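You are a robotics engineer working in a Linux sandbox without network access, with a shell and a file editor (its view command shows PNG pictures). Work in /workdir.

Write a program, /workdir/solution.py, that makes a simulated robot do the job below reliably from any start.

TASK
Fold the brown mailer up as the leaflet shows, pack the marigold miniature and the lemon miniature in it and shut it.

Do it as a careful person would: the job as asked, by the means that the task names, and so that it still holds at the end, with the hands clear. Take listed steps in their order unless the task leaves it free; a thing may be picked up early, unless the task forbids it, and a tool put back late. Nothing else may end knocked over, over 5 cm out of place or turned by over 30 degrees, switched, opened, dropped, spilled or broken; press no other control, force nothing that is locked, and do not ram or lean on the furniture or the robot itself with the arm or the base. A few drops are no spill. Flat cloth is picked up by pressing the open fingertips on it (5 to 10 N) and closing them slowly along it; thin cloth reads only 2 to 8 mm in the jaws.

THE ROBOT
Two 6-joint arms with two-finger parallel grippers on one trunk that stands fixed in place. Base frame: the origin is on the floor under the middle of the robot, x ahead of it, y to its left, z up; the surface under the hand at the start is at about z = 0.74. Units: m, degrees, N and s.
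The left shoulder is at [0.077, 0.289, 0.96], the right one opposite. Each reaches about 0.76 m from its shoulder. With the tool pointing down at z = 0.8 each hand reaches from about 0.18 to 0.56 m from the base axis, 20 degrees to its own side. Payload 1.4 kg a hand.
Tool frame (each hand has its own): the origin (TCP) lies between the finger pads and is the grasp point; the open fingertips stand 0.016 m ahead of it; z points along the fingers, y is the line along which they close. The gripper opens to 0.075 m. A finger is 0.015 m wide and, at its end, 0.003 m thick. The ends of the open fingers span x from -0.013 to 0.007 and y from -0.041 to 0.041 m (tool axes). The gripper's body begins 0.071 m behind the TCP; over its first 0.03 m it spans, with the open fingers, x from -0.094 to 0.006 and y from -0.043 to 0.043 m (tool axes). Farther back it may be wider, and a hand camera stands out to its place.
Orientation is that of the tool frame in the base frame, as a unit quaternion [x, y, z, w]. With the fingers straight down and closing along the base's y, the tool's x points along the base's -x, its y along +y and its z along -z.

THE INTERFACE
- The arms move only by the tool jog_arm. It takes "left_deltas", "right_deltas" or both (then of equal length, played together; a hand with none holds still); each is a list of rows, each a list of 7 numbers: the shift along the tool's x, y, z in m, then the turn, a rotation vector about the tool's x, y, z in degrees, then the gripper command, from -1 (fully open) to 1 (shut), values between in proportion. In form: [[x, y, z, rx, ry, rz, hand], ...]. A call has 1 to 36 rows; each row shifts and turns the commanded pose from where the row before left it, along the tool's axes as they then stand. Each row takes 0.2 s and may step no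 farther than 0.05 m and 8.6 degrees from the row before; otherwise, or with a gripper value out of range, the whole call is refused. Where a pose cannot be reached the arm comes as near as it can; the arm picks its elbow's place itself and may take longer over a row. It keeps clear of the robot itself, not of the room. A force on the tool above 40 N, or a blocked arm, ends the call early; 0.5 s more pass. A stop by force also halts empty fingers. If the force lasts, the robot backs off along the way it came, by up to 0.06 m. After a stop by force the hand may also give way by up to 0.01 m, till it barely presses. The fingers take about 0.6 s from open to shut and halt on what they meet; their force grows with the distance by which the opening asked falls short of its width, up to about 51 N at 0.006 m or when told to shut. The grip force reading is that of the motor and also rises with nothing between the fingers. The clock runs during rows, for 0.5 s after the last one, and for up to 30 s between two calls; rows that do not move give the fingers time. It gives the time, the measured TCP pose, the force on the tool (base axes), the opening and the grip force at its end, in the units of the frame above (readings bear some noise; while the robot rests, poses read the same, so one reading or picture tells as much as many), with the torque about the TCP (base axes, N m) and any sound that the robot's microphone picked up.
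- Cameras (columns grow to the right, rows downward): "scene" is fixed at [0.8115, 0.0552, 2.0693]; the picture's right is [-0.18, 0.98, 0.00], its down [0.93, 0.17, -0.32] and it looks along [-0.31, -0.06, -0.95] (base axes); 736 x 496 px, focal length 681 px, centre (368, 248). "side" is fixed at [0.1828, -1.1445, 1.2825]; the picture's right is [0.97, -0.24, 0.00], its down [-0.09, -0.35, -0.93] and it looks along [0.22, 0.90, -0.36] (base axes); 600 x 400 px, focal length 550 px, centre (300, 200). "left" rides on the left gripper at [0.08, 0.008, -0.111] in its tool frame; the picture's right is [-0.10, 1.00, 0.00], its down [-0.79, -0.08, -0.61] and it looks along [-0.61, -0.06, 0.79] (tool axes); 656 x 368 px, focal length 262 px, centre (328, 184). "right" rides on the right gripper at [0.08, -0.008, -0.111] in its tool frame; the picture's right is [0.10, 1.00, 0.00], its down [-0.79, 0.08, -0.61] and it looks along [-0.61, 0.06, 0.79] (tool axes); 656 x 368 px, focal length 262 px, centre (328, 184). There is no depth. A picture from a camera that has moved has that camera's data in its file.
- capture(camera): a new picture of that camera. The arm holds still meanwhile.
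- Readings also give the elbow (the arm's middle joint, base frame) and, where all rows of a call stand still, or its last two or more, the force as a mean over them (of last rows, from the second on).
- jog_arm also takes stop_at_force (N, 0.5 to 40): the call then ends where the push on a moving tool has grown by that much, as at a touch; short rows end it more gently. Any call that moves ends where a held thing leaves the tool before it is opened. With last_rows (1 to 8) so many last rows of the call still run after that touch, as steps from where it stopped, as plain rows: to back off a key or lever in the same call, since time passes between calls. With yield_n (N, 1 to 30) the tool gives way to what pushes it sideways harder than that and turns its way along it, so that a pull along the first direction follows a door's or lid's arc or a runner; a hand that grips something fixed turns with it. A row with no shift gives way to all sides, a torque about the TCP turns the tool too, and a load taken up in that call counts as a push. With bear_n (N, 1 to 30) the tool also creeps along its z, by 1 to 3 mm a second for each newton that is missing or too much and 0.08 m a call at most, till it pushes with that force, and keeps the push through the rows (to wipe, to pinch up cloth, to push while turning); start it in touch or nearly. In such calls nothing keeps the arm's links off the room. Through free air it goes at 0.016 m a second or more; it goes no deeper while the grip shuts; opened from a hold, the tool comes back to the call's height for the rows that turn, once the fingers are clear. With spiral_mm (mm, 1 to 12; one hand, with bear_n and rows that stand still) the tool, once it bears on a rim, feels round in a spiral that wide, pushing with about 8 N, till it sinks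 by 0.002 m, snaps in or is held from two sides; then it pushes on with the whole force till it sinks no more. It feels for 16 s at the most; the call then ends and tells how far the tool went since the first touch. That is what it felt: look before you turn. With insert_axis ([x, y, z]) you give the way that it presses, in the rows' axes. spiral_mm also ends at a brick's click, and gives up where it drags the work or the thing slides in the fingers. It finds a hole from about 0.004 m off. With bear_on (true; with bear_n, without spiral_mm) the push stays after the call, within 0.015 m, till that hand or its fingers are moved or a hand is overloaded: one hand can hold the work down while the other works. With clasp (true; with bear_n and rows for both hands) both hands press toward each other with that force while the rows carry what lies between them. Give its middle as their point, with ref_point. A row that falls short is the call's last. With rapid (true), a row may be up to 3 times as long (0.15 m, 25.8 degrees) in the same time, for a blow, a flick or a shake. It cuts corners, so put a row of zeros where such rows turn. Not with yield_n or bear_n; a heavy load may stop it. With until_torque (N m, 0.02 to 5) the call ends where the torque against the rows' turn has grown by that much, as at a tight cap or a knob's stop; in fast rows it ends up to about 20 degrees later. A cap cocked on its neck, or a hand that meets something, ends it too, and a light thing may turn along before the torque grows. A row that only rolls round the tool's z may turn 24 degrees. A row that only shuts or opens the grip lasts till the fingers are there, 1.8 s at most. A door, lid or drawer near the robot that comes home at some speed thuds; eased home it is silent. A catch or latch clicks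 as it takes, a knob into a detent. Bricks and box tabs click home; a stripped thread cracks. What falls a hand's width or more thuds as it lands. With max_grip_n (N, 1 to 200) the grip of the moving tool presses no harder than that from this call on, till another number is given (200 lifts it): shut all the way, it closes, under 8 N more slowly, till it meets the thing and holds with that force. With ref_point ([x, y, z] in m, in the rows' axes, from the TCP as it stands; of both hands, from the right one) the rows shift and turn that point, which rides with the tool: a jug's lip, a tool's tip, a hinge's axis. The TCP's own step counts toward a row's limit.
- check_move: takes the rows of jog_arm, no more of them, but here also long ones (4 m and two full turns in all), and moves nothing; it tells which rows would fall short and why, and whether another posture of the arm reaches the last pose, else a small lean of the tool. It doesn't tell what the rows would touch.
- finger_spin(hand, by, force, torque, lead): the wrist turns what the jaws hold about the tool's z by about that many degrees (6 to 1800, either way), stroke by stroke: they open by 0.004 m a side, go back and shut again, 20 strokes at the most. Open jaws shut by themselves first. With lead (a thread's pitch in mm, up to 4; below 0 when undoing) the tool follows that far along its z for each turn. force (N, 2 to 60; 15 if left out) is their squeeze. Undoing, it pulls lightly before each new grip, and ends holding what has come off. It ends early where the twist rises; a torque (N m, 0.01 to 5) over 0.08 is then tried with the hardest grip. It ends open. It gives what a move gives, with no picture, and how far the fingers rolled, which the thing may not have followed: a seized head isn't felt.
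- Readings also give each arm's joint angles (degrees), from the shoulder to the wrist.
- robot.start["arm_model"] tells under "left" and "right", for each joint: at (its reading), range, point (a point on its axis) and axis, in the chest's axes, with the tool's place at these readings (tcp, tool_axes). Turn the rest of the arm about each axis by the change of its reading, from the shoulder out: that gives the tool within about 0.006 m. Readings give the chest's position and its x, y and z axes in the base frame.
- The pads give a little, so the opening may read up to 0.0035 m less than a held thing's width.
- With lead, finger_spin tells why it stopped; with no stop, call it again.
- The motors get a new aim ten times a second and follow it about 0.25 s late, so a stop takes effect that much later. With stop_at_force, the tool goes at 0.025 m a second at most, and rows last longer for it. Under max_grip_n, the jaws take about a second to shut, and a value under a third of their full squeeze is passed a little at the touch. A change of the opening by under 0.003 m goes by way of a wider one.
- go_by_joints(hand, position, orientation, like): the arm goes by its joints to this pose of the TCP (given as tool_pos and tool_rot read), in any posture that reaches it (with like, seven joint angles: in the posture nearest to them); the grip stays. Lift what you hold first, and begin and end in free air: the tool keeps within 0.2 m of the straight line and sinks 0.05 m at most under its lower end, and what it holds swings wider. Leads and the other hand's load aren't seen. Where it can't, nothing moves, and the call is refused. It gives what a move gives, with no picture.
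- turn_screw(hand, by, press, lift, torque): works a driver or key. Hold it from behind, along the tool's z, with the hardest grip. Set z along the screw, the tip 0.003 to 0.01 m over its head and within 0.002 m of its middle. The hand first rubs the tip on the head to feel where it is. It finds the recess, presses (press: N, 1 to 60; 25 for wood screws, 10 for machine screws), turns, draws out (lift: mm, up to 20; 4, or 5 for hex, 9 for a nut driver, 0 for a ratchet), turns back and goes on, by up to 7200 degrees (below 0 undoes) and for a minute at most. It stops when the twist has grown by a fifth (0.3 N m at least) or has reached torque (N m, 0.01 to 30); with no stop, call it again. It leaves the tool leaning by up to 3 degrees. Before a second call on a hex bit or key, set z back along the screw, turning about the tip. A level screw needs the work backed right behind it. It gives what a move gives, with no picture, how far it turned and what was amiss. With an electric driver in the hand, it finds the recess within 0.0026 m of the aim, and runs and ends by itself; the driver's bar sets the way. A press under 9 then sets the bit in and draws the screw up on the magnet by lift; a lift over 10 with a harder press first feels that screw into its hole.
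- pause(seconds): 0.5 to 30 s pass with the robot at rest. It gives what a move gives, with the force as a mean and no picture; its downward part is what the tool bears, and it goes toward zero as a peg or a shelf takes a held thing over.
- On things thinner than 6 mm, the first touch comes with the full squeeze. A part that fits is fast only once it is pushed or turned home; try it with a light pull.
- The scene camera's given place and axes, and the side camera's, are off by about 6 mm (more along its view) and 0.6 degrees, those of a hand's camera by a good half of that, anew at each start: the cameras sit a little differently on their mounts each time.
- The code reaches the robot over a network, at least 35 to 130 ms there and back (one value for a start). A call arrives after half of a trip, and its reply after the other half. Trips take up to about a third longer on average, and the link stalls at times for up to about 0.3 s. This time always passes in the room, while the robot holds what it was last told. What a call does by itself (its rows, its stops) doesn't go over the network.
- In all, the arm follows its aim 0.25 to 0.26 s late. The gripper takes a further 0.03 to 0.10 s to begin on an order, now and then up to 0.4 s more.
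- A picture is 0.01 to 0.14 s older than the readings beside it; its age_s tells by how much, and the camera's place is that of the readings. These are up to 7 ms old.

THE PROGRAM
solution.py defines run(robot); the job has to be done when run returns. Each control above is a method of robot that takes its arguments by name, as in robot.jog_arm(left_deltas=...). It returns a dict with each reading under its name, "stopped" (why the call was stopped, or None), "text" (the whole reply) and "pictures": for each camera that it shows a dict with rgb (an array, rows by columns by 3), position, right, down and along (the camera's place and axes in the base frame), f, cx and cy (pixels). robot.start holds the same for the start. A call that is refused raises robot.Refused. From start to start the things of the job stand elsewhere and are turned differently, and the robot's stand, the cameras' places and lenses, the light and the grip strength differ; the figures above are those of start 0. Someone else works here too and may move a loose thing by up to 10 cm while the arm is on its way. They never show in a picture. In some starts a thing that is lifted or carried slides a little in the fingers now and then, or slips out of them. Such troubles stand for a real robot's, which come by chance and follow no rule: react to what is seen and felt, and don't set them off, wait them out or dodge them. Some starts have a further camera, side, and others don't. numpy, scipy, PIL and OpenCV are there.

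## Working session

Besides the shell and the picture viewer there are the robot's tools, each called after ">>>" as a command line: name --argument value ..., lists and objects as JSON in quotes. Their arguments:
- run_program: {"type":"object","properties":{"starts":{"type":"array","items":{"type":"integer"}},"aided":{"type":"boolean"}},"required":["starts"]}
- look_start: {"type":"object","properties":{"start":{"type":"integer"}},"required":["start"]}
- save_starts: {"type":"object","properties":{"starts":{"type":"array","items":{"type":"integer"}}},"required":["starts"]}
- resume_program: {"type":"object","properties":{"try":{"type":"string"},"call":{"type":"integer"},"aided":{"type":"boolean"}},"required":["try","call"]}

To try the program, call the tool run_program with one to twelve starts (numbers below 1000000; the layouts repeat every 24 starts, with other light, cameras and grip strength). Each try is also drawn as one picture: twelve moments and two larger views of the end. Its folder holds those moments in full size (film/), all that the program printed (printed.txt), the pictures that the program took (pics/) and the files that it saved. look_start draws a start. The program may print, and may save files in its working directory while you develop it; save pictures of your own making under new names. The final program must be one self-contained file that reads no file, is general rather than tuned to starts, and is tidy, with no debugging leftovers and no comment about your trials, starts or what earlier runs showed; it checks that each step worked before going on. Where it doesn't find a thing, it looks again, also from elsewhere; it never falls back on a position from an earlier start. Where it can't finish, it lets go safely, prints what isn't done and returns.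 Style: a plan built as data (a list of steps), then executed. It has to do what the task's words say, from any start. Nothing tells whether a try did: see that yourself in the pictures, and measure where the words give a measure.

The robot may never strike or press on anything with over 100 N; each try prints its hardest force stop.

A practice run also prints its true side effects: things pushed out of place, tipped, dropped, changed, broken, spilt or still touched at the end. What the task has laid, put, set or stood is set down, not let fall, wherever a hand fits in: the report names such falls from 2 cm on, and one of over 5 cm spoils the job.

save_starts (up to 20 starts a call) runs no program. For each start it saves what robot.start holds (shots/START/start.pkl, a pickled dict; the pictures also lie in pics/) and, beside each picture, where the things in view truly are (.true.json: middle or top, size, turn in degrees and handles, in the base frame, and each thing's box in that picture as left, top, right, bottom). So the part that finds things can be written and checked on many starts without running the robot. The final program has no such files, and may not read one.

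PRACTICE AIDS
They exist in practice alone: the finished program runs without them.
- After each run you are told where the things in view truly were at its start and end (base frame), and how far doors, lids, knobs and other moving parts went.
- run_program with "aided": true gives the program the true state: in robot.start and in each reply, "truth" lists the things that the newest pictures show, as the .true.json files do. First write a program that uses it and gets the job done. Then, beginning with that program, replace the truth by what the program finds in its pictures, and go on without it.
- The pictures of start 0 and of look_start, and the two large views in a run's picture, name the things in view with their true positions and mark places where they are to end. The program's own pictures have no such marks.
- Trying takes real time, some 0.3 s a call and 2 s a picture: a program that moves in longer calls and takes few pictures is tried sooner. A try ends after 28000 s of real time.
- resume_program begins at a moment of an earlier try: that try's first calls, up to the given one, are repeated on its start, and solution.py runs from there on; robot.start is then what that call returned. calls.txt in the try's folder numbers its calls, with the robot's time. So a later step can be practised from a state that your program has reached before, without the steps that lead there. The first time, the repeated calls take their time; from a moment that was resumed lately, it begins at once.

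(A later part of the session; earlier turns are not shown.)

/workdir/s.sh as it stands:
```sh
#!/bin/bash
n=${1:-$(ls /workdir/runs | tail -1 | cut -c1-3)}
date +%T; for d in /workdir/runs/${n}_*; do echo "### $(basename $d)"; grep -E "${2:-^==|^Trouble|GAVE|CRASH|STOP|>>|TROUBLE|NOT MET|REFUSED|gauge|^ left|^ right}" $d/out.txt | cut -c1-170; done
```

```bash
cd /workdir && cat src/5_fold.py
```

```text
# ---------------------------------------------------------------- folding

class Flap:
    """Fingertip places on a panel that lies toward `out` from its hinge when flat."""

    def __init__(self, hinge, out, height=0):
        self.hinge, self.out = vec(*hinge, height), vec(*out, 0)

    def directions(self, angle):
        c, s = cos_sin(angle)
        return self.out * c + UP * s, UP * c - self.out * s

    def behind(self, angle, radius, lean, force=0):
        along, onward = self.directions(angle)
        return At(*self.hinge + radius * along - 3 * onward, lean, push=force * onward)

    def on_edge(self, angle, radius, start, lean, force):
        """On the flap's edge, which the fingertip met at the given start, pressing toward the hinge."""
        along, onward = self.directions(angle)
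        return At(*start + radius * (along - self.out), lean, push=1.5 * (angle > 0) * onward - force * along)


DRAG_SPOTS = (((176, 0), (-176, 0)), ((112, 78), (-112, -78)), ((-112, 78), (112, -78)),
              ((60, 170), (-50, -80)), ((-60, 170), (50, -80)), ((0, 170), (0, -76)))
ON_BACK_WALL = (0, 92, (0, 48, 0))
ON_LID = (0, 196, (0, 40, 0))
OVER_THE_WALL = At(24, 130, 195, (0, 26, 0), 75)
ON_FLAP = (166, 0, (30, 0, 0), 75)
INSIDE = (42, -7, (12, -32, -90))
ASTRIDE_WALL = (0, -26, -90)

# The ear's angle and the lean of the finger that pushes it there
EAR_SWEEPS = {
    "back": ((-20, 32, 8, 210), (10, 32, 8, 210), (35, 40, -8, 225), (60, 40, -24, 225),
             (80, 40, -32, 225), (100, 40, -32, 225), (125, 32, -32, 212), (152, 24, -32, 200)),
    "front": ((-20, 0, -40, 210), (10, 8, -40, 210), (35, 16, -40, 210), (60, 24, -32, 210),
              (80, 32, -24, 210), (100, 32, -16, 210), (125, 32, -8, 210), (152, 32, 0, 210)),
}


class Folder(Watcher):
    def __init__(self, robot):
        super().__init__(robot)
        self.locked = set()

    @property
    def lid_hand(self):
        return self.left if self.mailer.axes[1, 1] > 0 else self.right

    def drag_blank(self, goal):
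        """Press two fingers on the blank and slide it toward a place, by a turn of 50 degrees at most."""
        mailer = self.mailer
        turn, shift = np.clip(1.1 * wrap(goal["yaw"] - mailer["yaw"]), -50, 50), goal.centre - mailer.centre
        pairs = np.array([[(*spot, 0) for spot in pair[::k]] for pair in DRAG_SPOTS for k in (1, -1)]) / 1000
        pair = max(pairs, key=lambda pair: (yawed(mailer["yaw"] + turn / 2) @ unit(pair[0] - pair[1]))[1])

        def spot(hand, t):
            return mailer.centre + shift * t + yawed(mailer["yaw"] + turn * t) @ pair[self.hands.index(hand)]

        def place(hand, t, z, press=0, pull=0):
            return hand.upright(spot(hand, t) + UP * z / 1000, pull * unit(spot(hand, t + 0.01) - spot(hand, t)) - press * UP)

        self.together({hand: [place(hand, 0, 60), place(hand, 0, 12)] for hand in self.hands}, step=FAST)
        for hand in self.hands:
            hand.settle()
        self.together({hand: [place(hand, 0, 1), place(hand, 0, 1, 7)] for hand in self.hands}, step=CREEP)
        self.together({hand: [place(hand, t, 1, 7, 3) for t in np.linspace(0, 1, 9)] for hand in self.hands}, step=0.004)
        self.together({hand: [hand.upright(hand.fingertips), hand.upright(hand.fingertips + 0.06 * UP)] for hand in self.hands}, step=SLOW)
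        mailer.update(x=goal["x"], y=goal["y"], yaw=wrap(mailer["yaw"] + 0.9 * turn))
        self.rest()

    @property
    def sideways(self):
        return Frame(x=0.39, y=-0.01, yaw=0) if wrap(self.mailer["yaw"] + 90) > 0 else Frame(x=0.39, y=0.01, yaw=180)

    def lay_sideways(self):
        self.look()
        goal = self.sideways
        for _ in range(6):
            if self.mailer.near(goal, 0.015, 5):
                return
            self.drag_blank(goal)
            self.look()
        raise Trouble("the blank does not slide into place")

    def lift_edge(self, hand, flap, radius, heading, rows):
        """Press the flat of the finger on a flat flap's edge and raise the flap by friction. The rows give
        the flap's angle, the finger's lean over it and the force."""
        def lean(tilt):
            return (*-tilt * flap.out[:2], heading)

        edge = flap.hinge + (radius + 2) * flap.out
        hand.go(At(*edge + 14 * flap.out + 30 * UP, lean(10)), step=0.03)
        edge[2] = hand.feel(*(edge + 14 * flap.out)[:2], lean(10)) - 0.6
        hand.go(At(*edge + 2 * flap.out, lean(10)), flap.on_edge(0, radius, edge, lean(10), 10), step=CREEP)
        hand.go(*(flap.on_edge(0, radius, edge, lean(10), force) for force in (2, rows[0][2])), step=CREEP)
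        miss = (hand.tip - edge) @ flap.out + 2
        if abs(miss) > 8:
            raise Trouble("the finger did not meet the flap's edge")
        edge += min(miss, 0) * flap.out
        hand.go(*(flap.on_edge(angle, radius, edge, lean(tilt), force) for angle, tilt, force in rows), step=0.006)
        self.link.wait(3)
        hand.go(flap.on_edge(rows[-1][0] - 6, radius, edge, lean(0), 1), At(*edge + 14 * flap.out + 85 * UP, lean(-8)),
                At(*edge + 30 * flap.out + 55 * UP, lean(-22)), step=0.012)

    def lift_base(self, hand):
        """Raise the base by the front wall's edge, so that a finger fits under it."""
        self.lift_edge(hand, Flap((-25, 53.5), (0, -1)), 160.2, 180,
                       ((1, 10, 7), (2, 10, 7), (3.5, 10, 7), (6, 10, 7), (15, 10, 7), (27, 6, 7), (46, 0, 5.5)))

    def crease_back(self, hand, holder):
        """Fold the base over onto the lid, far enough for the crease to stay square."""
        base = Flap((-10, 53.5), (0, -1))

        def sweep(*rows, step):
            hand.go(*(base.behind(angle, radius, (0, -tilt, 180), force) for angle, radius, tilt, force in rows), step=step)

        hand.go(At(-10, -130, 22, (0, -38, 180)), At(-10, -115, 18, (0, -40, 180)))
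        hand.settle()
        hand.go(At(-10, -84, 16, (0, -40, 180)), step=0.012)
        sweep((20, 133, 40, 1), (40, 130, 40, 1), (55, 128, 40, 2), (85, 128, 40, 2), (100, 128, 38, 2), (122, 128, 32, 2), step=0.012)
        self.link.wait(5)
        sweep((102, 128, 36, 0), (82, 128, 40, 0), (62, 128, 42, 0), (52, 120, 46, 0), step=BRISK)
        holder.ease_off()
        holder.go(At(0, 110, 22, ON_BACK_WALL[2]), At(0, 196, 22, ON_LID[2]))
        holder.hold_down(*ON_LID, force=14)
        sweep((50, 78, 50, 0), (70, 60, 48, 1), (90, 54, 44, 2), (110, 52, 38, 3), (125, 52, 32, 4), (140, 52, 26, 5), step=SLOW)
        sweep((152, 52, 22, 8), step=0.004)
        self.link.wait(5)
        sweep((135, 52, 26, 0), (120, 54, 32, 0), (100, 60, 42, 0), (75, 68, 48, 0), (60, 108, 42, 0), step=0.015)
        holder.ease_off()
        self.mailer["back"] = 83

    def fold_back(self):
        if self.mailer["back"] > 72:
            return
        if self.mailer["back"] < 5:
            self.lay_sideways()
        holder, hand = self.lid_hand, self.other(self.lid_hand)
        self.together({hand: [At(-25, -150, 90, (0, 10, 180))],
                       holder: [At(0, 150, 110, ON_BACK_WALL[2]), At(0, 92, 35, ON_BACK_WALL[2])]}, step=FAST)
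        holder.hold_down(*ON_BACK_WALL)
        self.look("back", "front")
        if abs(holder.tip - holder.held[:3]).max() > 15:
            raise Trouble("the mailer has moved")
        self.raise_until("front", 28, lambda: self.lift_base(hand), lambda: self.look("back", "front"))
        self.crease_back(hand, holder)
        self.together({holder: [At(24, 200, 120, (0, 30, 0)), OVER_THE_WALL],
                       hand: [At(0, -100, 130, (0, -30, 180)), At(0, -220, 150, (0, -10, 180))]}, step=0.03)
        self.look("back", "front")
        self.require("back", 72)

    def carry_home(self, hand, hold):
        """With the front wall pinched: slide the mailer to its place, its lid away from the robot, and let go."""
        mailer = self.mailer
        kick = 0.02 if mailer["front"] < 70 else 0    # a wall that springs back from the jaws pushes the mailer away
        frames = [mailer.toward(Frame(HOME, x=HOME["x"] - kick), t) for t in np.linspace(0, 1, 10)]
        hand.go(*(hand.pose_at(hold._replace(z=hold.z + 3), frame) for frame in frames[1:]), step=0.012, turn=5, carrying=True)
        mailer.update(frames[-1])
        hand.go(hold._replace(z=hold.z + 1))
        hand.grip(75)
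        hand.go(At(24, -65, 80, (0, 0, 0), 75))
        mailer.update(HOME)
        self.stand_by()

    def tip_back(self):
        """Pinch the front wall of the lying mailer and tip it back onto its base."""
        hand, base = self.lid_hand, Flap((24, 53.5), (0, -1))

        def astride(radius, tilt, gap):
            return At(*base.hinge + radius * base.directions(self.mailer["back"])[0], (0, tilt, 0), gap)

        def holding(angle, tilt, force=0, height=0):
            along = base.directions(angle)[0]
            return At(*base.hinge + 107 * along + up_the_wall * vec(0, *cos_sin(90 - tilt)) + height * UP, (0, tilt, 0), push=-force * along)

        hand.go(OVER_THE_WALL, astride(190, 24, 75), step=0.03)
        hand.settle()
        hand.go(astride(160, 20, 75), astride(128, 14, 75), step=0.012)
        hand.grip(0)
        hand.check_pinch()
        hand.settle()
        up_the_wall = hand.tip[2] - 106
        hand.go(holding(85, 12, 3), holding(70, 8, 3), holding(55, 6, 2), holding(40, 4, 1), holding(25, 3), holding(10, 3),
                holding(0, 3, height=3), step=0.01, carrying=True)
        self.mailer.update(lying=0, front=52, back=72)
        self.carry_home(hand, holding(0, 3))

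    def face_mailer(self, *creases, within=0.025):
        """Stand by and look; if the mailer has strayed, take it back by its front wall."""
        self.stand_by()
        self.look(*creases)
        if not self.mailer.near(HOME, within, 8):
            hold = At(24, -54 - 20 * cos_sin(self.mailer["front"])[0], 32, (0, 3, 0))
            hand = max(self.hands, key=lambda hand: hand.margin(hold))
            hand.go(hold._replace(z=90, gap=70), step=0.03)
            hand.settle()
            hand.go(hold._replace(gap=70), step=0.012)
            hand.grip(0)
            hand.check_pinch()
            self.carry_home(hand, hold._replace(v=-54))
            self.look("front", *creases)

    def stand_up(self):
        if self.mailer["lying"]:
            self.tip_back()
        self.face_mailer("back", "lid", "front", within=0.012)
        self.require("back", 60)

    def hold_flap(self, hand):
        hand.go(At(200, -20, 100, *ON_FLAP[2:]), At(*ON_FLAP[:2], 35, *ON_FLAP[2:]), step=FAST)
        hand.hold_down(*ON_FLAP, force=20)

    def leave_flap(self, hand):
        hand.ease_off()
        hand.go(At(200, -20, 100, *ON_FLAP[2:]), At(200, -30, 100, (25, -10, -60)))

    def hold_inside(self, hand):
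        lean = INSIDE[2]
        hand.go(At(170, -30, 100, lean), At(42, -28, 80, lean), At(42, -14, 22, lean), step=0.025)
        hand.hold_down(*INSIDE)

    def leave_inside(self, hand):
        lean = INSIDE[2]
        hand.ease_off()
        hand.go(At(42, -14, 22, lean), At(42, -28, 80, lean), At(170, -30, 100, lean))

    def crease_front(self, hand):
        wall = Flap((20, -53.5), (0, -1))

        def sweep(*rows, step):
            hand.go(*(wall.behind(angle, radius, (8, -tilt, 0), force) for angle, radius, tilt, force in rows), step=step)

        hand.go(At(120, -100, 100, (15, -10, -15)), At(20, -115, 60, (8, -12, 0)), At(20, -112, 24, (8, -14, 0)), step=FAST)
        hand.settle()
        sweep((35, 42, 14, 0), (60, 40, 14, 3), (90, 40, 14, 4), (115, 40, 14, 4), (135, 40, 12, 5), step=SLOW)
        sweep((150, 40, 10, 7), step=0.004)
        self.link.wait(5)
        sweep((135, 38, 12, 0), (110, 38, 14, 0), (85, 40, 14, 0), (65, 44, 14, 0), (65, 85, 10, 0), step=0.012)
        hand.go(At(170, -60, 100, (25, -8, -60)), step=FAST)

    def fold_front(self):
        with self.held(self.left, self.hold_flap, self.leave_flap, "front"):
            self.crease_front(self.right)
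        self.face_mailer("back", "lid", "front", within=0.012)
        self.require("front", 76)

    def fold_ear(self, hand, which):
        """Sweep an ear round with the very tip of the finger, low down, where it does not tip its wall."""
        side = 1 if which == "back" else -1

        def behind(angle, lean_u, lean_v, heading, force=0):
            c, s = cos_sin(angle)
            back = vec(s, side * c, 0)
            corners = 1000 * block((-7, 6), (-3, 3), (0,)) @ attitude(lean_u, lean_v, heading).T
            place = (vec(88.3, side * 53.5, 7 + 3 * max(s, 0) - corners[:, 2].min()) + np.interp(angle, (55, 152), (30, 34)) * vec(c, -side * s, 0)
                     + (0.75 - (corners @ back).min()) * back)
            return At(*place, (lean_u, lean_v, heading), push=-force * back)

        sweep = EAR_SWEEPS[which]
        lean = sweep[0][1:]
        if which == "back":
            hand.go(At(190, 30, 70, lean), At(175, 80, 40, lean), At(160, 84, 14, lean), step=0.025)
            hand.settle()
            hand.go(At(122, 84, 12, lean), step=0.012)
        else:
            hand.go(At(175, -30, 60, (20, -25, 212)), At(165, -66, 50, lean), At(130, -80, 30, (6, -32, 210)), At(118, -80, 14, (2, -36, 210)), step=0.025)
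            hand.settle()
        hand.go(*(behind(*row, 2 * (row[0] > 0)) for row in sweep[:6]), step=0.007, turn=4)
        hand.go(*(behind(*row, 2) for row in sweep[6:]), step=CREEP)
        self.link.wait(4)
        hand.go(*(behind(*row) for row in sweep[6:3:-1]), step=SLOW)
        hand.go(At(150, 10 if which == "back" else -25, 35, sweep[4][1:]))

    def fold_ears(self, side):
        hand = getattr(self, side)
        ears = {which: f"{side} {which} ear" for which in ("back", "front")}
        with self.held(self.other(hand), self.hold_inside, self.leave_inside, "back", "lid", "front", *ears.values()):
            self.nudge_back(hand)
            for which, ear in ears.items():
                if self.mailer[ear] < 70:
                    self.fold_ear(hand, which)
        self.face_mailer("back", "lid", "front", *ears.values(), within=0.014)
        for ear in ears.values():
            self.require(ear, 70, 115)

    def nudge_back(self, hand):
        """The back wall stays where it is pushed within some degrees: push it upright by the wing."""
        lean = (48, -6, -88)
        hand.go(At(200, 20, 90, (40, -4, -100)), At(185, 112, 95, lean), At(104, 112, 95, lean), step=0.025)
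        hand.settle()
        hand.go(At(104, 42, 100, lean), step=0.01)
        hand.go(At(104, 75, 100, lean), At(190, 75, 95, lean), At(200, 20, 90, (35, -4, -110)))

    def nudge_front(self, hand):
        lean = (32, -18, 205)
        hand.go(At(170, -50, 70, lean), At(125, -90, 50, lean), At(72, -88, 38, lean), step=0.025)
        hand.go(At(72, -52, 38, lean), step=SLOW)
        hand.go(At(72, -80, 40, lean), At(130, -85, 60, lean), At(190, -30, 90, (30, -10, -100)))

    def lift_side(self, hand):
        """Raise the side flap by its edge, so that a finger fits under it."""
        hand.go(At(230, 0, 80, (10, 0, -90)), step=0.03)
        self.lift_edge(hand, Flap((90.8, 0), (1, 0)), 111.2, -90,
                       ((1.5, 10, 6), (3, 10, 6), (5, 10, 6), (9, 10, 6), (20, 10, 5), (35, 5, 4), (47, 0, 3)))

    def raise_side(self, hand):
        flap = Flap((90.8, -9), (1, 0))

        def sweep(*rows, step):
            hand.go(*(flap.behind(angle, radius, (*lean, -90), force) for angle, radius, lean, force in rows), step=step)

        hand.go(At(220, -9, 18, (40, 0, -90)))
        hand.settle()
        hand.go(At(182, -9, 13, (40, 0, -90)), step=0.012)
        sweep((25, 90, (42, 0), 1), (45, 90, (44, -5), 1), (65, 88, (44, -10), 1), (88, 80, (42, -14), 1), step=0.012)
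        self.link.wait(3)
        sweep((60, 90, (44, -10), 0), (32, 100, (42, -4), 0), step=BRISK)

    def roll_side(self, hand):
        """Roll the inner wall over the ears with the inner jaw, near its edge; the outer jaw backs the wall."""
        def inner_jaw(outer, bend, radius, lean_u, lean_v, gap, force=0):
            wall = Flap((90.8, -9), (1, 0))
            knee = wall.hinge + 54.8 * wall.directions(outer)[0] + 4.6 * wall.directions(outer + bend / 2)[0]
            along, onward = wall.directions(outer + bend)
            return At(*knee + radius * along - 3 * onward, (lean_u, lean_v, -90), gap, 1, force * onward)

        hand.go(inner_jaw(30, 10, 42, 42, -4, 50))
        hand.grip(50)
        hand.settle()
        hand.go(inner_jaw(50, 12, 42, 44, -8, 50, 1), inner_jaw(70, 14, 42, 44, -12, 50, 1), inner_jaw(88, 16, 43, 42, -16, 50, 1), step=0.01)
        hand.go(inner_jaw(90, 35, 43, 36, -22, 50, 2), inner_jaw(90, 55, 42, 30, -24, 50, 2), step=0.006)
        hand.go(inner_jaw(90, 75, 41, 22, -26, 50, 2), inner_jaw(90, 90, 40, 16, -26, 50, 2), step=0.006)
        hand.go(*(inner_jaw(90, bend, 39, lean, -26, gap, 1) for bend, lean, gap in
                  ((102, 12, 47), (114, 8, 44), (124, 5, 40), (133, 2, 36))), step=0.004)
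        hand.go(*(inner_jaw(90, bend, 39, lean, -26, gap, 1) for bend, lean, gap in
                  ((141, 0, 32), (148, 0, 28), (155, 0, 24), (161, 0, 20))), step=0.004)
        hand.go(*(At(92.5 - gap / 2, -9, 16, ASTRIDE_WALL, gap) for gap in (16, 12, 9)))

    def lock_side(self, hand):
        """Squeeze the doubled wall shut, then slide a light grip down it till its tabs click into their slots."""
        astride, clicks = At(88.5, -9, 18, ASTRIDE_WALL), self.link.clicks
        for squeeze in (7, 10, 5):
            hand.go(astride._replace(gap=11))
            hand.grip(0, max_grip_n=30)
            hand.go(astride, astride._replace(z=8, push=(0, 0, -1.5 * squeeze)), step=0.003, max_grip_n=squeeze)
            hand.go(astride._replace(z=8), step=SLOW)
            hand.grip(11, max_grip_n=200)
            if self.link.clicks > clicks:
                break
        hand.grip(24)
        hand.go(At(88, -40, 80, ASTRIDE_WALL, 24), At(170, -40, 110, (20, -15, -90), 24))

    def fold_side(self, side):
        hand, mailer = getattr(self, side), self.mailer
        outer, top, inner = creases = [f"{side} {panel}" for panel in ("outer", "top", "inner")]

        def look():
            self.stand_by(hand)
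            self.look("back", "lid", outer, top)

        if side not in self.locked:
            with self.held(self.other(hand), self.hold_inside, self.leave_inside, "back", "lid", "front", *creases):
                if not self.locked:    # a locked wall keeps the back and the front upright
                    self.nudge_back(hand)
                    self.nudge_front(hand)
                self.raise_until(inner, 18, lambda: self.lift_side(hand), look)
                self.raise_until(inner, 52, lambda: self.raise_side(hand), look)
                clicks = self.link.clicks
                self.roll_side(hand)
                self.lock_side(hand)
                if self.link.clicks == clicks:
                    raise Trouble("the tabs did not click into their slots")
                self.locked.add(side)
                mailer.update(dict.fromkeys(creases, 90))
        self.face_mailer("back", "lid", "front", outer)
        self.require(outer, 80)
```

```bash
cd /workdir && cat src/7_lid.py; cat dev/dbg.py; cat solution.py
```

```text
# ---------------------------------------------------------------- the lid

BEHIND_THE_BOX = (25, 65, (55, 0, -90))
ON_SIDE_WALL = At(88.5, -28, 30, (0, -36, -90))


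class Shutter(Packer):
    def pinch_wall(self, hand):
        above = ON_SIDE_WALL._replace(v=-32, z=78, gap=28)
        hand.go(At(170, -35, 100, (12, -30, -90), 28), above, step=0.03)
        hand.settle()
        hand.go(ON_SIDE_WALL._replace(gap=28), step=0.012)
        hand.grip(0)
        hand.go(ON_SIDE_WALL._replace(push=(0, 0, -6)))

    def leave_wall(self, hand):
        hand.go(ON_SIDE_WALL)
        hand.grip(28)
        hand.go(ON_SIDE_WALL._replace(v=-32, z=78, gap=28), At(170, -35, 100, (12, -30, -90), 28))

    def lid(self):
        return Flap((0, 53.5 + 54.1 * cos_sin(self.mailer["back"])[0]), (0, 1), 54.7)

    def crease_tuck(self, hand):
        """Pinch the tuck flap from the side and twist it about its crease."""
        mailer, lid = self.mailer, self.lid()
        standing = mailer["back"] + mailer["lid"]

        def holding(angle, bend, gap=0, back=0, force=0):
            crease = lid.hinge + 104.5 * lid.directions(angle)[0]
            pinch = At(*crease + vec(40 + 0.55 * back, 0, 23 + 0.85 * back), (32, 0, 0), gap, push=(0, force, 0))
            return hand.swung(pinch, crease, (angle + bend - 90, 0, 0))

        hand.go(At(170, -10, 200, (25, -10, -30), 44), holding(standing, 14, 44, 48), step=0.03)
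        hand.settle()
        hand.go(holding(standing, 14, 44), step=0.012)
        hand.grip(0)
        hand.go(*(holding(np.interp(bend, (20, 100), (standing, 72)), bend, force=2) for bend in range(20, 101, 10)), turn=5)
        self.link.wait(4)
        hand.go(*(holding(angle, bend) for angle, bend in ((80, 85), (86, 70), (92, 55))))
        hand.grip(30)
        hand.go(holding(92, 55, 30, 50), At(170, -10, 170, (35, -10, -60), 30), step=0.03)

    def wing_root(self, height):
        lid = self.lid()
        return lid.hinge + height * lid.directions(self.mailer["back"] + self.mailer["lid"])[0] + vec(82.4, 0, 0)

    def twist_wing(self, hand):
        """Pinch a wing and twist it about its crease."""
        root = self.wing_root(58)

        def holding(bend, gap=0, back=0):
            return hand.swung(At(*root + vec(20 + back, 0, 0.5 * back), (46, 0, 0), gap), root, (0, 0, -bend))

        hand.go(At(200, -10, 140, (35, -10, -40), 44), holding(0, 44, 60), step=0.03)
        hand.settle()
        hand.go(holding(0, 44), step=0.012)
        hand.grip(0)
        hand.go(*(holding(bend) for bend in range(15, 121, 15)))
        self.link.wait(3)
        hand.go(*(holding(bend) for bend in (105, 90, 75)), turn=7)
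        hand.grip(30)
        hand.go(holding(75, 30, 50))

    def squeeze_wing(self, hand):
        """Slide the jaws over a wing and the lid and squeeze the two together; the wing springs back to square."""
        root = self.wing_root(62)

        def astride(u, front, gap, force=0):
            return At(*root + vec(u, gap / 2 - front, 0), (58, 0, 0), gap, push=(-force, 0, 0))

        hand.go(At(170, -20, 135, (45, -12, -35), 46), astride(45, 32, 46), step=0.025)
        hand.settle()
        hand.go(astride(15, 32, 46), astride(0, 33, 46, 2), astride(-20, 31, 42, 2), astride(-38, 27, 36, 1), step=0.006)
        hand.go(*(astride(-40, gap - 3, gap) for gap in (28, 22, 16, 13)))
        hand.go(*(astride(-40, gap - 8, gap) for gap in (20, 32, 44, 56, 68)))
        hand.go(astride(-40, 60, 68), astride(30, 60, 68), At(190, -30, 130, (35, -12, -50), 68))

    def back_up(self, hand):
        """Stand a finger on the table against the back wall."""
        u, v, lean = BEHIND_THE_BOX
        hand.go(At(190, 10, 90, (40, -5, -90)), At(170, 85, 35, lean), At(u, 85, 15, lean), step=0.025)
        hand.settle()
        hand.go(At(u, v, 15, lean), step=SLOW)
        hand.hold_down(*BEHIND_THE_BOX, force=13)

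    def leave_back(self, hand):
        u, v, lean = BEHIND_THE_BOX
        hand.go(hand.held, At(u, v + 8, 8, lean), step=SLOW)
        hand.go(At(u, 85, 15, lean), At(170, 85, 35, lean), At(190, 10, 90, (40, -5, -90)))

    def tuck_in(self, hand):
        """Bring the lid down by the tuck flap, squeeze that past square and lower it in behind the front wall.
        The rear jaw keeps the lid down while the front one lets go."""
        lid = Flap((-15, 57), (0, 1), 54.7)

        def on_tuck(lid, angle, bend):
            along, onward = lid.directions(angle + bend)
            return lid.hinge + 104.5 * lid.directions(angle)[0] + 31 * along - 0.75 * onward

        def on_lid(angle):
            along, onward = lid.directions(angle)
            return lid.hinge + 64 * along - 0.75 * onward

        def by_tip(tip, side, tilt, gap, push=(0, 0, 0)):
            return hand.swung(At(*tip + vec(0, side * gap / 2, 2.5), (28, 0, 0), gap, push=push), tip, (tilt, 0, 0))

        def pressing(angle, bend, tilt, gap, force, weight=0):
            return by_tip(on_tuck(lid, angle, bend), 1, tilt, gap, force * lid.directions(angle + bend)[1] + weight * lid.directions(angle)[1])

        def astride(angle, bend, *forces):
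            span = on_lid(angle) - on_tuck(lid, angle, bend)
            return pressing(angle, bend, np.degrees(np.arctan2(span[2], span[1])), np.linalg.norm(span) + 2, *forces)

        standing = self.mailer["back"] + self.mailer["lid"]
        start = on_tuck(Flap((-15, self.lid().hinge[1]), (0, 1), 54.7), standing, self.mailer["tuck"])
        hand.go(At(170, -10, 200, (25, -10, -30), 64), by_tip(start + 25 * UP, 1, 14, 64), step=0.03)
        hand.settle()
        hand.go(by_tip(start, 1, 14, 64), step=SLOW)
        hand.go(*(pressing(angle, 76, tilt, 64, 3) for angle, tilt in ((100, 10), (112, 6), (124, 2), (134, -4)) if angle > standing), step=0.006)
        hand.go(*(astride(*row) for row in ((139, 80, 3.5), (141, 90, 4.5))), step=0.003)
        hand.go(*(astride(*row) for row in ((143, 100, 4.5), (145, 110, 4), (146, 115, 3))), step=0.003)
        hand.go(*(astride(angle, 115, 1.5, 2) for angle in (152, 158, 163)), step=0.004)
        hand.go(*(by_tip(on_lid(angle), -1, tilt, gap, (0, 0, -3)) for angle, tilt, gap in
                  ((165, 22, 44), (167, 16, 48), (169, 10, 54), (170, 5, 61), (171, 1, 68))), step=0.003)
        hand.go(by_tip(on_lid(171) + 40 * UP, -1, 1, 68), step=SLOW)
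        hand.go(At(0, -20, 190, (28, -12, 0), 68), At(170, -10, 190, (25, -10, -30), 68))
        self.mailer.update(lid=171 - self.mailer["back"], tuck=90)

    def press_lid(self, hand):
        """Press the lid home with a fingertip near its front edge."""
        lean = (6, -8, -30)
        hand.go(At(120, -20, 170, (15, -10, -30)), At(0, -28, 130, lean), At(0, -28, 105, lean), step=0.03)
        hand.settle()
        hand.go(At(0, -30, 75, lean), At(0, -33, 56, lean, push=(0, 0, -4)), step=CREEP)
        hand.go(At(0, -33, 55, lean, push=(0, 0, -10)), At(0, -37, 55, lean, push=(0, -3, -10)), step=CREEP)
        self.link.wait(6)
        hand.go(At(0, -37, 56, lean), At(0, -37, 80, lean), step=CREEP)
        hand.go(At(0, -30, 150, lean), At(170, -10, 170, (25, -10, -30)))

    def fold_wing(self, side):
        hand, wing = getattr(self, side), f"{side} wing"
        with self.held(self.other(hand), self.pinch_wall, self.leave_wall, "back", "lid", wing):
            if self.mailer[wing] < 45:
                self.twist_wing(hand)
                self.stand_by(hand)
                self.look("back", "lid", wing)
                self.require(wing, 45)
            if self.mailer[wing] < 80:
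                self.squeeze_wing(hand)
        self.face_mailer("back", "lid", wing)
        self.require(wing, 80, 110)

    def fold_tuck(self):
        with self.held(self.left, self.pinch_wall, self.leave_wall, "back", "lid", "tuck"):
            self.crease_tuck(self.right)
        self.face_mailer("back", "lid", "tuck")
        self.require("tuck", 40)

    def shut_lid(self):
        mailer = self.mailer
        if mailer["back"] + mailer["lid"] < 160:
            with self.held(self.left, self.back_up, self.leave_back, "back", "lid", "tuck"):
                self.tuck_in(self.right)
            self.stand_by()
            self.look("lid")
            self.require("lid", 160 - mailer["back"])
        self.press_lid(self.right)
        self.stand_by()
        self.link.wait(5)
        self.look("lid")
        self.require("lid", 174 - mailer["back"])
"development harness: logs every call, lets the truth stand in for look(), resumes from a logged state"
import sys,os,pickle,inspect,copy,time
import numpy as np, core
from core import *
np.set_printoptions(precision=1,suppress=True,linewidth=200)
def P(*a):
    with open('out.txt','a') as f: print(*a,file=f)
SHORT={'front':'F','back':'B','lid':'L','tuck':'T'}
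for s in('left','right'):
    for a,b in(('front ear','fe'),('back ear','be'),('wing','w'),('outer','o'),('top','t'),('inner','i')): SHORT[f'{s} {a}']=s[0]+b
LONG={v:k for k,v in SHORT.items()}
def key(n): return n[13:].replace('wall top','top').replace(' wall','').replace(' flap','').replace('lid wing','wing')
MID={k:(np.min(p.outline,0)+np.max(p.outline,0))/2 for k,p in PANELS.items()}
def chain(k): return [] if k=='base' else [k]+chain(PANELS[k].parent)
def loadlog(d):
    o=[]
    with open('/workdir/runs/'+d+'/log.pkl','rb') as f:
        while True:
            try: o.append(pickle.load(f))
            except EOFError: return o
def variant(): return int(os.getcwd().split('start')[-1])//24
class Halt(Exception): pass
SKIP=('link','mailer','frame','left','right','hands','robot')
class Dev:
    def __init__(s,robot,resume=None,truth=True,cams=None):
        s.job=j=JOB[0](robot) if not resume else JOB[0](type('R',(),dict(start={'pictures':{},**robot.start})))
        j.link.robot=s.robot=robot; s.fake=type(robot).__name__=='Fake'; s.n=0; s.true=Mailer(); s.gauge=(np.zeros(3),0.); s.things={}; s.shown={}; s.cams=cams; s.t0=time.time()
        if resume:
            e=[e for e in loadlog(resume[0]) if e['n']==resume[1]][-1]; s.n=e['n']; s.gauge=e['gauge']; s.true.update(e['true']); s.things=e['things']
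            j.mailer.update(e['mailer']); j.link.readings={**e['readings'],**robot.start}; vars(j).update(e['job'])
            for h in j.hands: vars(h).update(e['hands'][h.name])
        s.absorb(robot.start); real=j.link.call; look=j.look
        def call(control,**kw):
            try: r=real(control,**kw)
            except Trouble as t: P('   REFUSED',str(t)[:300]); raise
            s.n+=1; s.absorb(r); s.log(control,kw,r); s.dump(control,kw); return r
        j.link.call=call
        def cheat(*a,**kw):
            if truth=='only':
                (s.job.views() if cams else s.job.view('scene')) if not s.fake else None; r=1
            else: r=look(*a,**kw); s.compare()
            if truth: j.mailer.update(s.true)
            s.dump('look',{'creases':a}); return r
        j.look=cheat
        cal=j.calibrate_all
        def calibrate_all():
            cal(); s.gauge=(np.zeros(3),0.); s.absorb(j.link.readings,s.first); t=s.true; d=wrap(j.mailer['yaw']-t['yaw']); s.gauge=(j.mailer.centre-yawed(d)@t.centre,d); s.absorb(j.link.readings,s.first)
            P('gauge',1000*(j.mailer.centre-vec(*s.first[0]['centre'])),round(d,1),*[f'\n {h.name} {h.offsets} {h.shift*1000} {h.mount[:3]*1000} {h.mount[3:]}' for h in j.hands]); s.dump('cal',{})
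        j.calibrate_all=calibrate_all; s.first=[t for t in robot.start.get('truth',[]) if t['name']=='brown mailer']
    def dump(s,control,kw):
        j=s.job
        e=dict(n=s.n,control=control,camera=kw.get('camera'),creases=kw.get('creases'),gauge=s.gauge,true=dict(s.true),things=s.things,mailer=dict(j.mailer),readings={k:v for k,v in j.link.readings.items() if k not in('pictures','text','arm_model')},
               job={k:v for k,v in vars(j).items() if k not in SKIP+('slots',) and not callable(v)},hands={h.name:{k:v for k,v in vars(h).items() if k not in SKIP} for h in j.hands},where=s.where())
        with open('log.pkl','ab') as f: pickle.dump(e,f)
    def g(s,p): return s.gauge[0]+yawed(s.gauge[1])@vec(*p)
    def absorb(s,r,truth=None):
        T=truth or r.get('truth') or []; m=s.true; parts={key(t['name']):t for t in T if 'now' in t}
        m.update({k:t['now'] for k,t in parts.items()})
        for t in T:
            if 'miniature' in t['name']: s.things={**s.things,t['name'].split()[0]:(*s.g(t['centre']),t['yaw']+s.gauge[1],t['tilt'])}
            if t['name']=='brown mailer':
                m['yaw']=wrap(t['yaw']+s.gauge[1]); c=s.g(t['centre']); s.tilt=t['tilt']; m['lying']=float(m['back']<3)
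                if t['tilt']>3:
                    # lying on the back wall: the yaw comes from the hinges
                    ax=[p['axis'] for k,p in parts.items() if k in('back','lid','tuck') and 'axis' in p]+[-vec(*p['axis']) for k,p in parts.items() if k=='front' and 'axis' in p]
                    if ax: m['yaw']=wrap(np.degrees(np.arctan2(ax[0][1],ax[0][0]))+s.gauge[1])
                    if abs(t['tilt']-m['back'])<12: m['lying']=1.; c=c-m.axes@vec(0,0.0535*(1-cos_sin(t['tilt'])[0]),0)
                m['x'],m['y']=c[:2]; s.z=c[2]
        miss=sorted({p for k in parts for p in chain(k) if p not in parts})
        if miss and getattr(s,'tilt',9)<3 and all('centre' in t for t in parts.values()):
            x0=vec(*[m[k] for k in miss])
            def res(x):
                pl=dict(zip(PANELS,Mailer({**m,**dict(zip(miss,x))}).placings())); return np.r_[np.concatenate([1000*(pl[k]@vec(*MID[k],1)-s.g(t['centre'])) for k,t in parts.items()]),0.05*(x-x0)]
            m.update(zip(miss,least_squares(res,x0,max_nfev=6).x))
    def where(s):
        f=sys._getframe(); o=[]
        while f:
            if f.f_code.co_filename.endswith('core.py') and f.f_code.co_name not in('call','play','go','together','sweep','<genexpr>','<listcomp>','view','wait'): o.append(f'{f.f_code.co_name}')
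            f=f.f_back
        return '<'.join(o[:2])
    def rel(s):
        m,t=s.job.mailer,s.true; d=1000*m.axes.T@(t.centre-m.centre); return d[0],d[1],wrap(t['yaw']-m['yaw'])
    def compare(s):
        m,t=s.job.mailer,s.true; P('   look %.2f err %.1f %.1f %.1f'%(s.job.share,*s.rel()),' '.join(f'{SHORT.get(k,k)}={t[k]:.0f}{m[k]-t[k]:+.0f}' for k in SHORT if abs(m[k]-t[k])>3))
    def state(s): return ' '.join(f'{SHORT[k]}={s.true[k]:.0f}' for k in SHORT if abs(s.true[k])>1.5)
    def log(s,control,kw,r):
        j=s.job
        if r.get('stopped'): P('   STOP:',r['stopped'][:140])
        extra=[l for l in r['text'].split('\n') if l and not l.startswith(('stopped in','time','left_','right_','chest','truth','taken','stops so far')) and 'joints allow' not in l]
        if extra: P('   >>',str(extra)[:260])
        if control=='capture': return
        ch={k:s.true[k] for k in SHORT if abs(s.true[k]-s.shown.get(k,0))>2.5}; s.shown.update(ch)
        o=f"[{s.n} {r['time']:.0f}s] {s.where()}{' wait' if control=='pause' else ''}: "+' '.join(f'{SHORT[k]}={v:.0f}' for k,v in ch.items()); d=s.rel()
        if max(map(abs,d))>1.5 or getattr(s,'tilt',0): o+=' box(%.0f %.0f %.0f t%.0f)'%(*d,getattr(s,'tilt',0))
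        for h in j.hands:
            if h.name+'_deltas' in kw: o+=' %s(%.0f %.0f %.1f) F(%.0f %.0f %.0f)'%(h.name[0],*h.tip,*h.frame.axes.T@h.force*[-h.sign,1,1])+(' o%.1f'%h.opening if h.opening>0.5 else '')
        if s.fake: o+='  '+s.robot.report(); s.robot.shot(f'{s.n} {s.where()[:20]}')
        P(o)
    def mark(s,tag=''): P(f"== [{s.n}] {tag} ({s.true['x']:.3f} {s.true['y']:.3f} {s.true['yaw']:.0f}) {s.state()} {s.minis()} real {time.time()-s.t0:.0f}s")
    def minis(s):
        t=s.true; return ' '.join('%s(%.0f %.0f %.0f y%.0f t%.0f)'%(k[0],*1000*t.axes.T@(vec(*v[:3])-t.centre),wrap(v[3]-t['yaw']),v[4]) for k,v in s.things.items())
    def do(s,*steps):
        for st in steps:
            n,*a=st.split(':'); getattr(s.job,n)(*[getattr(s.job,x) if x in('left','right') and n not in('fold_ears','fold_side','fold_wing') else eval(x) if x[-1].isdigit() else x for x in a]); s.mark(st)
    def plan(s,first=0,last=99):
        core.print=P
        for i,st in list(enumerate(PLAN))[first:last]:
            ok=s.job.attempt(st._replace(action=lambda job,*a:getattr(job,st.action.__name__)(*a))); s.mark(f'{i} {st.action.__name__} {" ".join(st.arguments)}')
            if not ok: P('GAVE UP'); break
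    def need(s,**k):
        if any(s.true[LONG[n]]<v for n,v in k.items()): P('NOT MET',k); raise Halt
JOB=[getattr(core,'Job',None) or core.Shutter]
def guard(f):
    def run(robot):
        try: f(robot)
        except Halt: P('HALT')
        except Trouble as e: P('TROUBLE',str(e)[:200])
        except Exception: import traceback; P('CRASH',traceback.format_exc())
    return run
import sys; sys.path.insert(0,'/workdir/dev')
from dbg import *
@guard
def run(robot):
    d=Dev(robot,truth=False); d.plan(); d.do('let_go')
```

```bash
cd /workdir && ./s.sh 074 '^== .*(fold_side|fold_wing|fold_tuck|shut_lid|let_go)|^Trouble|GAVE|CRASH|STOP|TROUBLE|REFUSED' | cut -c1-150 | grep -v "^== .*fold_\(side\|wing\)"
```

```text
19:49:44
### 074_start25
Trouble in trying to fold the back wall: the finger did not meet the flap's edge
Trouble in trying to fold the back wall: the mailer has moved
Trouble in trying to fold the front wall: the front crease stands at 46 degrees
   STOP: stopped in row 3 (left hand): the held thing left the tool; the commanded pose is now the measured one
== [710] 14 fold_tuck  (0.419 -0.000 -89) F=86 B=86 L=-4 T=53 lfe=89 lbe=89 lw=89 lo=90 lt=90 li=91 rfe=89 rbe=89 rw=89 ro=90 rt=88 ri=92 m(-35 2 10 y
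== [747] 15 shut_lid  (0.411 -0.002 -87) F=86 B=85 L=97 T=82 lfe=89 lbe=89 lw=89 lo=90 lt=90 li=91 rfe=89 rbe=89 rw=89 ro=90 rt=88 ri=92 m(-32 -5 10 y
== [754] let_go (0.411 -0.002 -87) F=86 B=87 L=97 T=82 lfe=89 lbe=89 lw=89 lo=90 lt=90 li=91 rfe=89 rbe=89 rw=89 ro=90 rt=88 ri=92 m(-32 -5 10 y178 t0
### 074_start30
   STOP: stopped in row 3 (left hand): the held thing left the tool; the commanded pose is now the measured one
   STOP: stopped in row 3 (right hand): the held thing left the tool; the commanded pose is now the measured one
Trouble in trying to pack the marigold miniature: the jaws do not hold the miniature
== [584] 14 fold_tuck  (0.419 0.014 -90) F=86 B=85 L=-4 T=55 lfe=89 lbe=89 lw=86 lo=90 lt=88 li=92 rfe=89 rbe=89 rw=86 ro=90 rt=88 ri=91 m(-34 -0 10 y
== [625] 15 shut_lid  (0.410 0.012 -88) F=87 B=84 L=98 T=81 lfe=89 lbe=89 lw=88 lo=90 lt=88 li=92 rfe=89 rbe=89 rw=89 ro=89 rt=88 ri=91 m(-33 -3 10 y-
== [632] let_go (0.410 0.012 -88) F=87 B=85 L=98 T=81 lfe=89 lbe=89 lw=88 lo=90 lt=88 li=92 rfe=89 rbe=89 rw=89 ro=89 rt=88 ri=91 m(-33 -3 10 y-180 t0
### 074_start32
   STOP: stopped in row 3 (left hand): the held thing left the tool; the commanded pose is now the measured one
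   STOP: stopped in row 2 (left hand): the held thing left the tool; the commanded pose is now the measured one
== [513] 14 fold_tuck  (0.411 0.005 -93) F=86 B=85 L=-4 T=55 lfe=89 lbe=89 lw=88 lo=90 lt=89 li=92 rfe=89 rbe=89 rw=88 ro=90 rt=88 ri=91 m(-39 4 10 y-
== [553] 15 shut_lid  (0.396 0.001 -94) F=87 B=84 L=98 T=81 lfe=89 lbe=89 lw=88 lo=90 lt=88 li=92 rfe=89 rbe=89 rw=89 ro=90 rt=88 ri=91 m(-38 5 10 y-1
== [560] let_go (0.396 0.001 -94) F=87 B=86 L=95 T=81 lfe=89 lbe=89 lw=88 lo=90 lt=88 li=92 rfe=89 rbe=89 rw=89 ro=90 rt=88 ri=91 m(-38 5 10 y-179 t0)
### 074_start34
   STOP: stopped in row 3 (right hand): the held thing left the tool; the commanded pose is now the measured one
== [510] 14 fold_tuck  (0.417 0.005 -92) F=87 B=84 L=-5 T=55 lfe=89 lbe=89 lw=88 lo=90 lt=87 li=93 rfe=89 rbe=89 rw=88 ro=89 rt=87 ri=92 m(-37 5 10 y1
== [550] 15 shut_lid  (0.399 0.003 -91) F=86 B=84 L=98 T=80 lfe=89 lbe=89 lw=88 lo=90 lt=87 li=93 rfe=89 rbe=89 rw=89 ro=89 rt=87 ri=92 m(-33 -0 10 y1
== [557] let_go (0.399 0.003 -91) F=86 B=87 L=98 T=80 lfe=89 lbe=89 lw=88 lo=90 lt=87 li=93 rfe=89 rbe=89 rw=89 ro=89 rt=87 ri=92 m(-33 -0 10 y175 t0)
### 074_start35
   STOP: stopped in row 3 (left hand): the held thing left the tool; the commanded pose is now the measured one
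== [541] 14 fold_tuck  (0.427 0.010 -89) F=86 B=85 L=-5 T=53 lfe=89 lbe=89 lw=87 lo=90 lt=88 li=92 rfe=89 rbe=89 rw=87 ro=89 rt=87 ri=92 m(-35 -1 10 y
Trouble in trying to shut the lid: the lid crease stands at 52 degrees
   REFUSED the rows must be a list of 1 to 36 entries
Trouble in trying to shut the lid: the rows must be a list of 1 to 36 entries
   REFUSED the rows must be a list of 1 to 36 entries
Trouble in trying to shut the lid: the rows must be a list of 1 to 36 entries
   REFUSED the rows must be a list of 1 to 36 entries
Trouble in trying to shut the lid: the rows must be a list of 1 to 36 entries
== [657] 15 shut_lid  (0.418 0.004 -76) F=90 B=85 L=50 T=55 lfe=90 lbe=90 lw=87 lo=90 lt=88 li=92 rfe=90 rbe=89 rw=88 ro=90 rt=87 ri=92 m(-34 -2 10 y3
GAVE UP
== [664] let_go (0.418 0.004 -76) F=90 B=84 L=50 T=55 lfe=90 lbe=90 lw=87 lo=90 lt=88 li=92 rfe=90 rbe=89 rw=88 ro=90 rt=87 ri=92 m(-34 -2 10 y3 t0) l
### 074_start36
   STOP: stopped in row 3 (left hand): the held thing left the tool; the commanded pose is now the measured one
   STOP: stopped in row 3 (right hand): the held thing left the tool; the commanded pose is now the measured one
== [503] 14 fold_tuck  (0.414 0.003 -90) F=86 B=84 L=-4 T=56 lfe=89 lbe=89 lw=87 lo=90 lt=87 li=93 rfe=89 rbe=89 rw=89 ro=89 rt=87 ri=92 m(-32 0 10 y1
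== [544] 15 shut_lid  (0.391 -0.004 -92) F=85 B=84 L=98 T=80 lfe=89 lbe=89 lw=88 lo=90 lt=87 li=93 rfe=89 rbe=89 rw=89 ro=89 rt=87 ri=92 m(-32 -0 10 y
== [551] let_go (0.391 -0.004 -92) F=85 B=83 L=98 T=80 lfe=89 lbe=89 lw=88 lo=90 lt=87 li=93 rfe=89 rbe=89 rw=89 ro=89 rt=87 ri=92 m(-32 -0 10 y179 t0
### 074_start37
   STOP: stopped in row 3 (left hand): the held thing left the tool; the commanded pose is now the measured one
Trouble in trying to pack the marigold miniature: the jaws do not hold the miniature
== [555] 14 fold_tuck  (0.417 0.008 -91) F=86 B=85 L=-5 T=54 lfe=89 lbe=89 lw=88 lo=90 lt=87 li=93 rfe=89 rbe=89 rw=86 ro=90 rt=87 ri=92 m(-36 5 10 y1
   STOP: stopped in row 7 (right hand): the held thing left the tool; the commanded pose is now the measured one
   STOP: stopped in row 11 (right hand): the held thing left the tool; the commanded pose is now the measured one
Trouble in trying to shut the lid: the lid crease stands at 15 degrees
Trouble in trying to shut the lid: the jaws caught no card
Trouble in trying to shut the lid: the jaws caught no card
Trouble in trying to shut the lid: the left hand cannot reach that far
== [631] 15 shut_lid  (0.377 -0.016 -27) F=88 B=83 L=42 T=67 lfe=89 lbe=90 lw=88 lo=90 lt=86 li=93 rfe=89 rbe=89 rw=86 ro=90 rt=87 ri=92 m(-43 11 10 y
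GAVE UP
== [638] let_go (0.377 -0.016 -27) F=88 B=84 L=42 T=67 lfe=89 lbe=90 lw=88 lo=90 lt=86 li=93 rfe=89 rbe=89 rw=86 ro=90 rt=87 ri=92 m(-43 11 10 y7 t0) 
### 074_start38
   STOP: stopped in row 6 (right hand): the force on the tool passed its limit at 42 N (the readings are from after the stop); the commanded pose is 
Trouble in trying to roll and lock the right wall: stopped in row 6 (right hand): the force on the tool passed its limit at 42 N (the readings are fro
   STOP: stopped in row 7 (right hand): the force on the tool passed its limit at 43 N (the readings are from after the stop); the commanded pose is 
Trouble in trying to roll and lock the right wall: stopped in row 7 (right hand): the force on the tool passed its limit at 43 N (the readings are fro
   STOP: stopped in row 8 (right hand): the force on the tool passed its limit at 42 N (the readings are from after the stop); the commanded pose is 
Trouble in trying to roll and lock the right wall: stopped in row 8 (right hand): the force on the tool passed its limit at 42 N (the readings are fro
   STOP: stopped in row 7 (right hand): the force on the tool passed its limit at 42 N (the readings are from after the stop); the commanded pose is 
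Trouble in trying to roll and lock the right wall: stopped in row 7 (right hand): the force on the tool passed its limit at 42 N (the readings are fro
GAVE UP
== [510] let_go (0.415 -0.006 -90) F=87 B=86 L=3 lfe=89 lbe=89 lo=90 lt=87 li=92 rfe=82 rbe=89 ro=33 rt=50 ri=23 m(-434 85 8 y160 t0) l(354 123 8 y-17
### 074_start41
   STOP: stopped in row 3 (left hand): the held thing left the tool; the commanded pose is now the measured one
   STOP: stopped in row 3 (right hand): the held thing left the tool; the commanded pose is now the measured one
Trouble in trying to pack the lemon miniature: the jaws do not hold the miniature
== [561] 14 fold_tuck  (0.417 0.008 -92) F=85 B=85 L=-5 T=55 lfe=89 lbe=89 lw=87 lo=90 lt=89 li=91 rfe=89 rbe=89 rw=87 ro=90 rt=87 ri=92 m(-33 -7 10 y
== [599] 15 shut_lid  (0.395 0.000 -90) F=85 B=84 L=98 T=80 lfe=89 lbe=89 lw=88 lo=90 lt=89 li=91 rfe=89 rbe=89 rw=89 ro=89 rt=87 ri=92 m(-32 -6 10 y-
== [606] let_go (0.395 0.000 -90) F=85 B=86 L=92 T=80 lfe=89 lbe=89 lw=88 lo=90 lt=89 li=91 rfe=89 rbe=89 rw=89 ro=89 rt=87 ri=92 m(-32 -6 10 y-179 t0
### 074_start42
   STOP: stopped in row 3 (left hand): the held thing left the tool; the commanded pose is now the measured one
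   STOP: stopped in row 3 (right hand): the held thing left the tool; the commanded pose is now the measured one
Trouble in trying to pack the marigold miniature: the jaws do not hold the miniature
== [580] 14 fold_tuck  (0.421 0.010 -86) F=85 B=85 L=-4 T=53 lfe=89 lbe=89 lw=87 lo=90 lt=88 li=93 rfe=89 rbe=89 rw=88 ro=89 rt=87 ri=92 m(-31 -1 10 y
== [620] 15 shut_lid  (0.416 0.010 -85) F=85 B=85 L=98 T=81 lfe=89 lbe=89 lw=88 lo=90 lt=87 li=93 rfe=89 rbe=89 rw=89 ro=89 rt=87 ri=92 m(-30 -4 10 y-
== [627] let_go (0.416 0.010 -85) F=85 B=85 L=98 T=81 lfe=89 lbe=89 lw=88 lo=90 lt=87 li=93 rfe=89 rbe=89 rw=89 ro=89 rt=87 ri=92 m(-30 -4 10 y-179 t0
### 074_start43
   STOP: stopped in row 3 (left hand): the held thing left the tool; the commanded pose is now the measured one
   STOP: stopped in row 3 (right hand): the held thing left the tool; the commanded pose is now the measured one
Trouble in trying to fold the tuck flap: a pose was out of reach
== [576] 14 fold_tuck  (0.420 0.007 -93) F=84 B=84 L=-4 T=61 lfe=89 lbe=89 lw=87 lo=90 lt=86 li=95 rfe=89 rbe=89 rw=88 ro=89 rt=87 ri=93 m(-36 3 10 y-
Trouble in trying to shut the lid: the lid crease stands at 18 degrees
Trouble in trying to shut the lid: the jaws caught no card
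Trouble in trying to shut the lid: the lid crease stands at 71 degrees
Trouble in trying to shut the lid: a pose was out of reach
== [674] 15 shut_lid  (0.357 -0.120 -58) F=84 B=84 L=72 T=89 lfe=89 lbe=89 lw=88 lo=90 lt=85 li=95 rfe=89 rbe=89 rw=88 ro=89 rt=87 ri=93 m(-39 -8 10 y
GAVE UP
== [681] let_go (0.357 -0.120 -58) F=84 B=84 L=72 T=89 lfe=89 lbe=89 lw=88 lo=90 lt=85 li=95 rfe=89 rbe=89 rw=88 ro=89 rt=87 ri=93 m(-39 -8 10 y-3 t0)
### 074_start44
Trouble in trying to fold the left ears in: the left back ear crease stands at 44 degrees
Trouble in trying to fold the left ears in: the left back ear crease stands at 42 degrees
Trouble in trying to fold the left ears in: the left back ear crease stands at 43 degrees
Trouble in trying to fold the left ears in: the left back ear crease stands at 44 degrees
GAVE UP
== [376] let_go (0.424 0.003 -92) F=79 B=40 L=3 lfe=92 lbe=47 rfe=87 rbe=91 m(-356 21 8 y-179 t0) l(415 65 8 y16 t0) real 1346s
```

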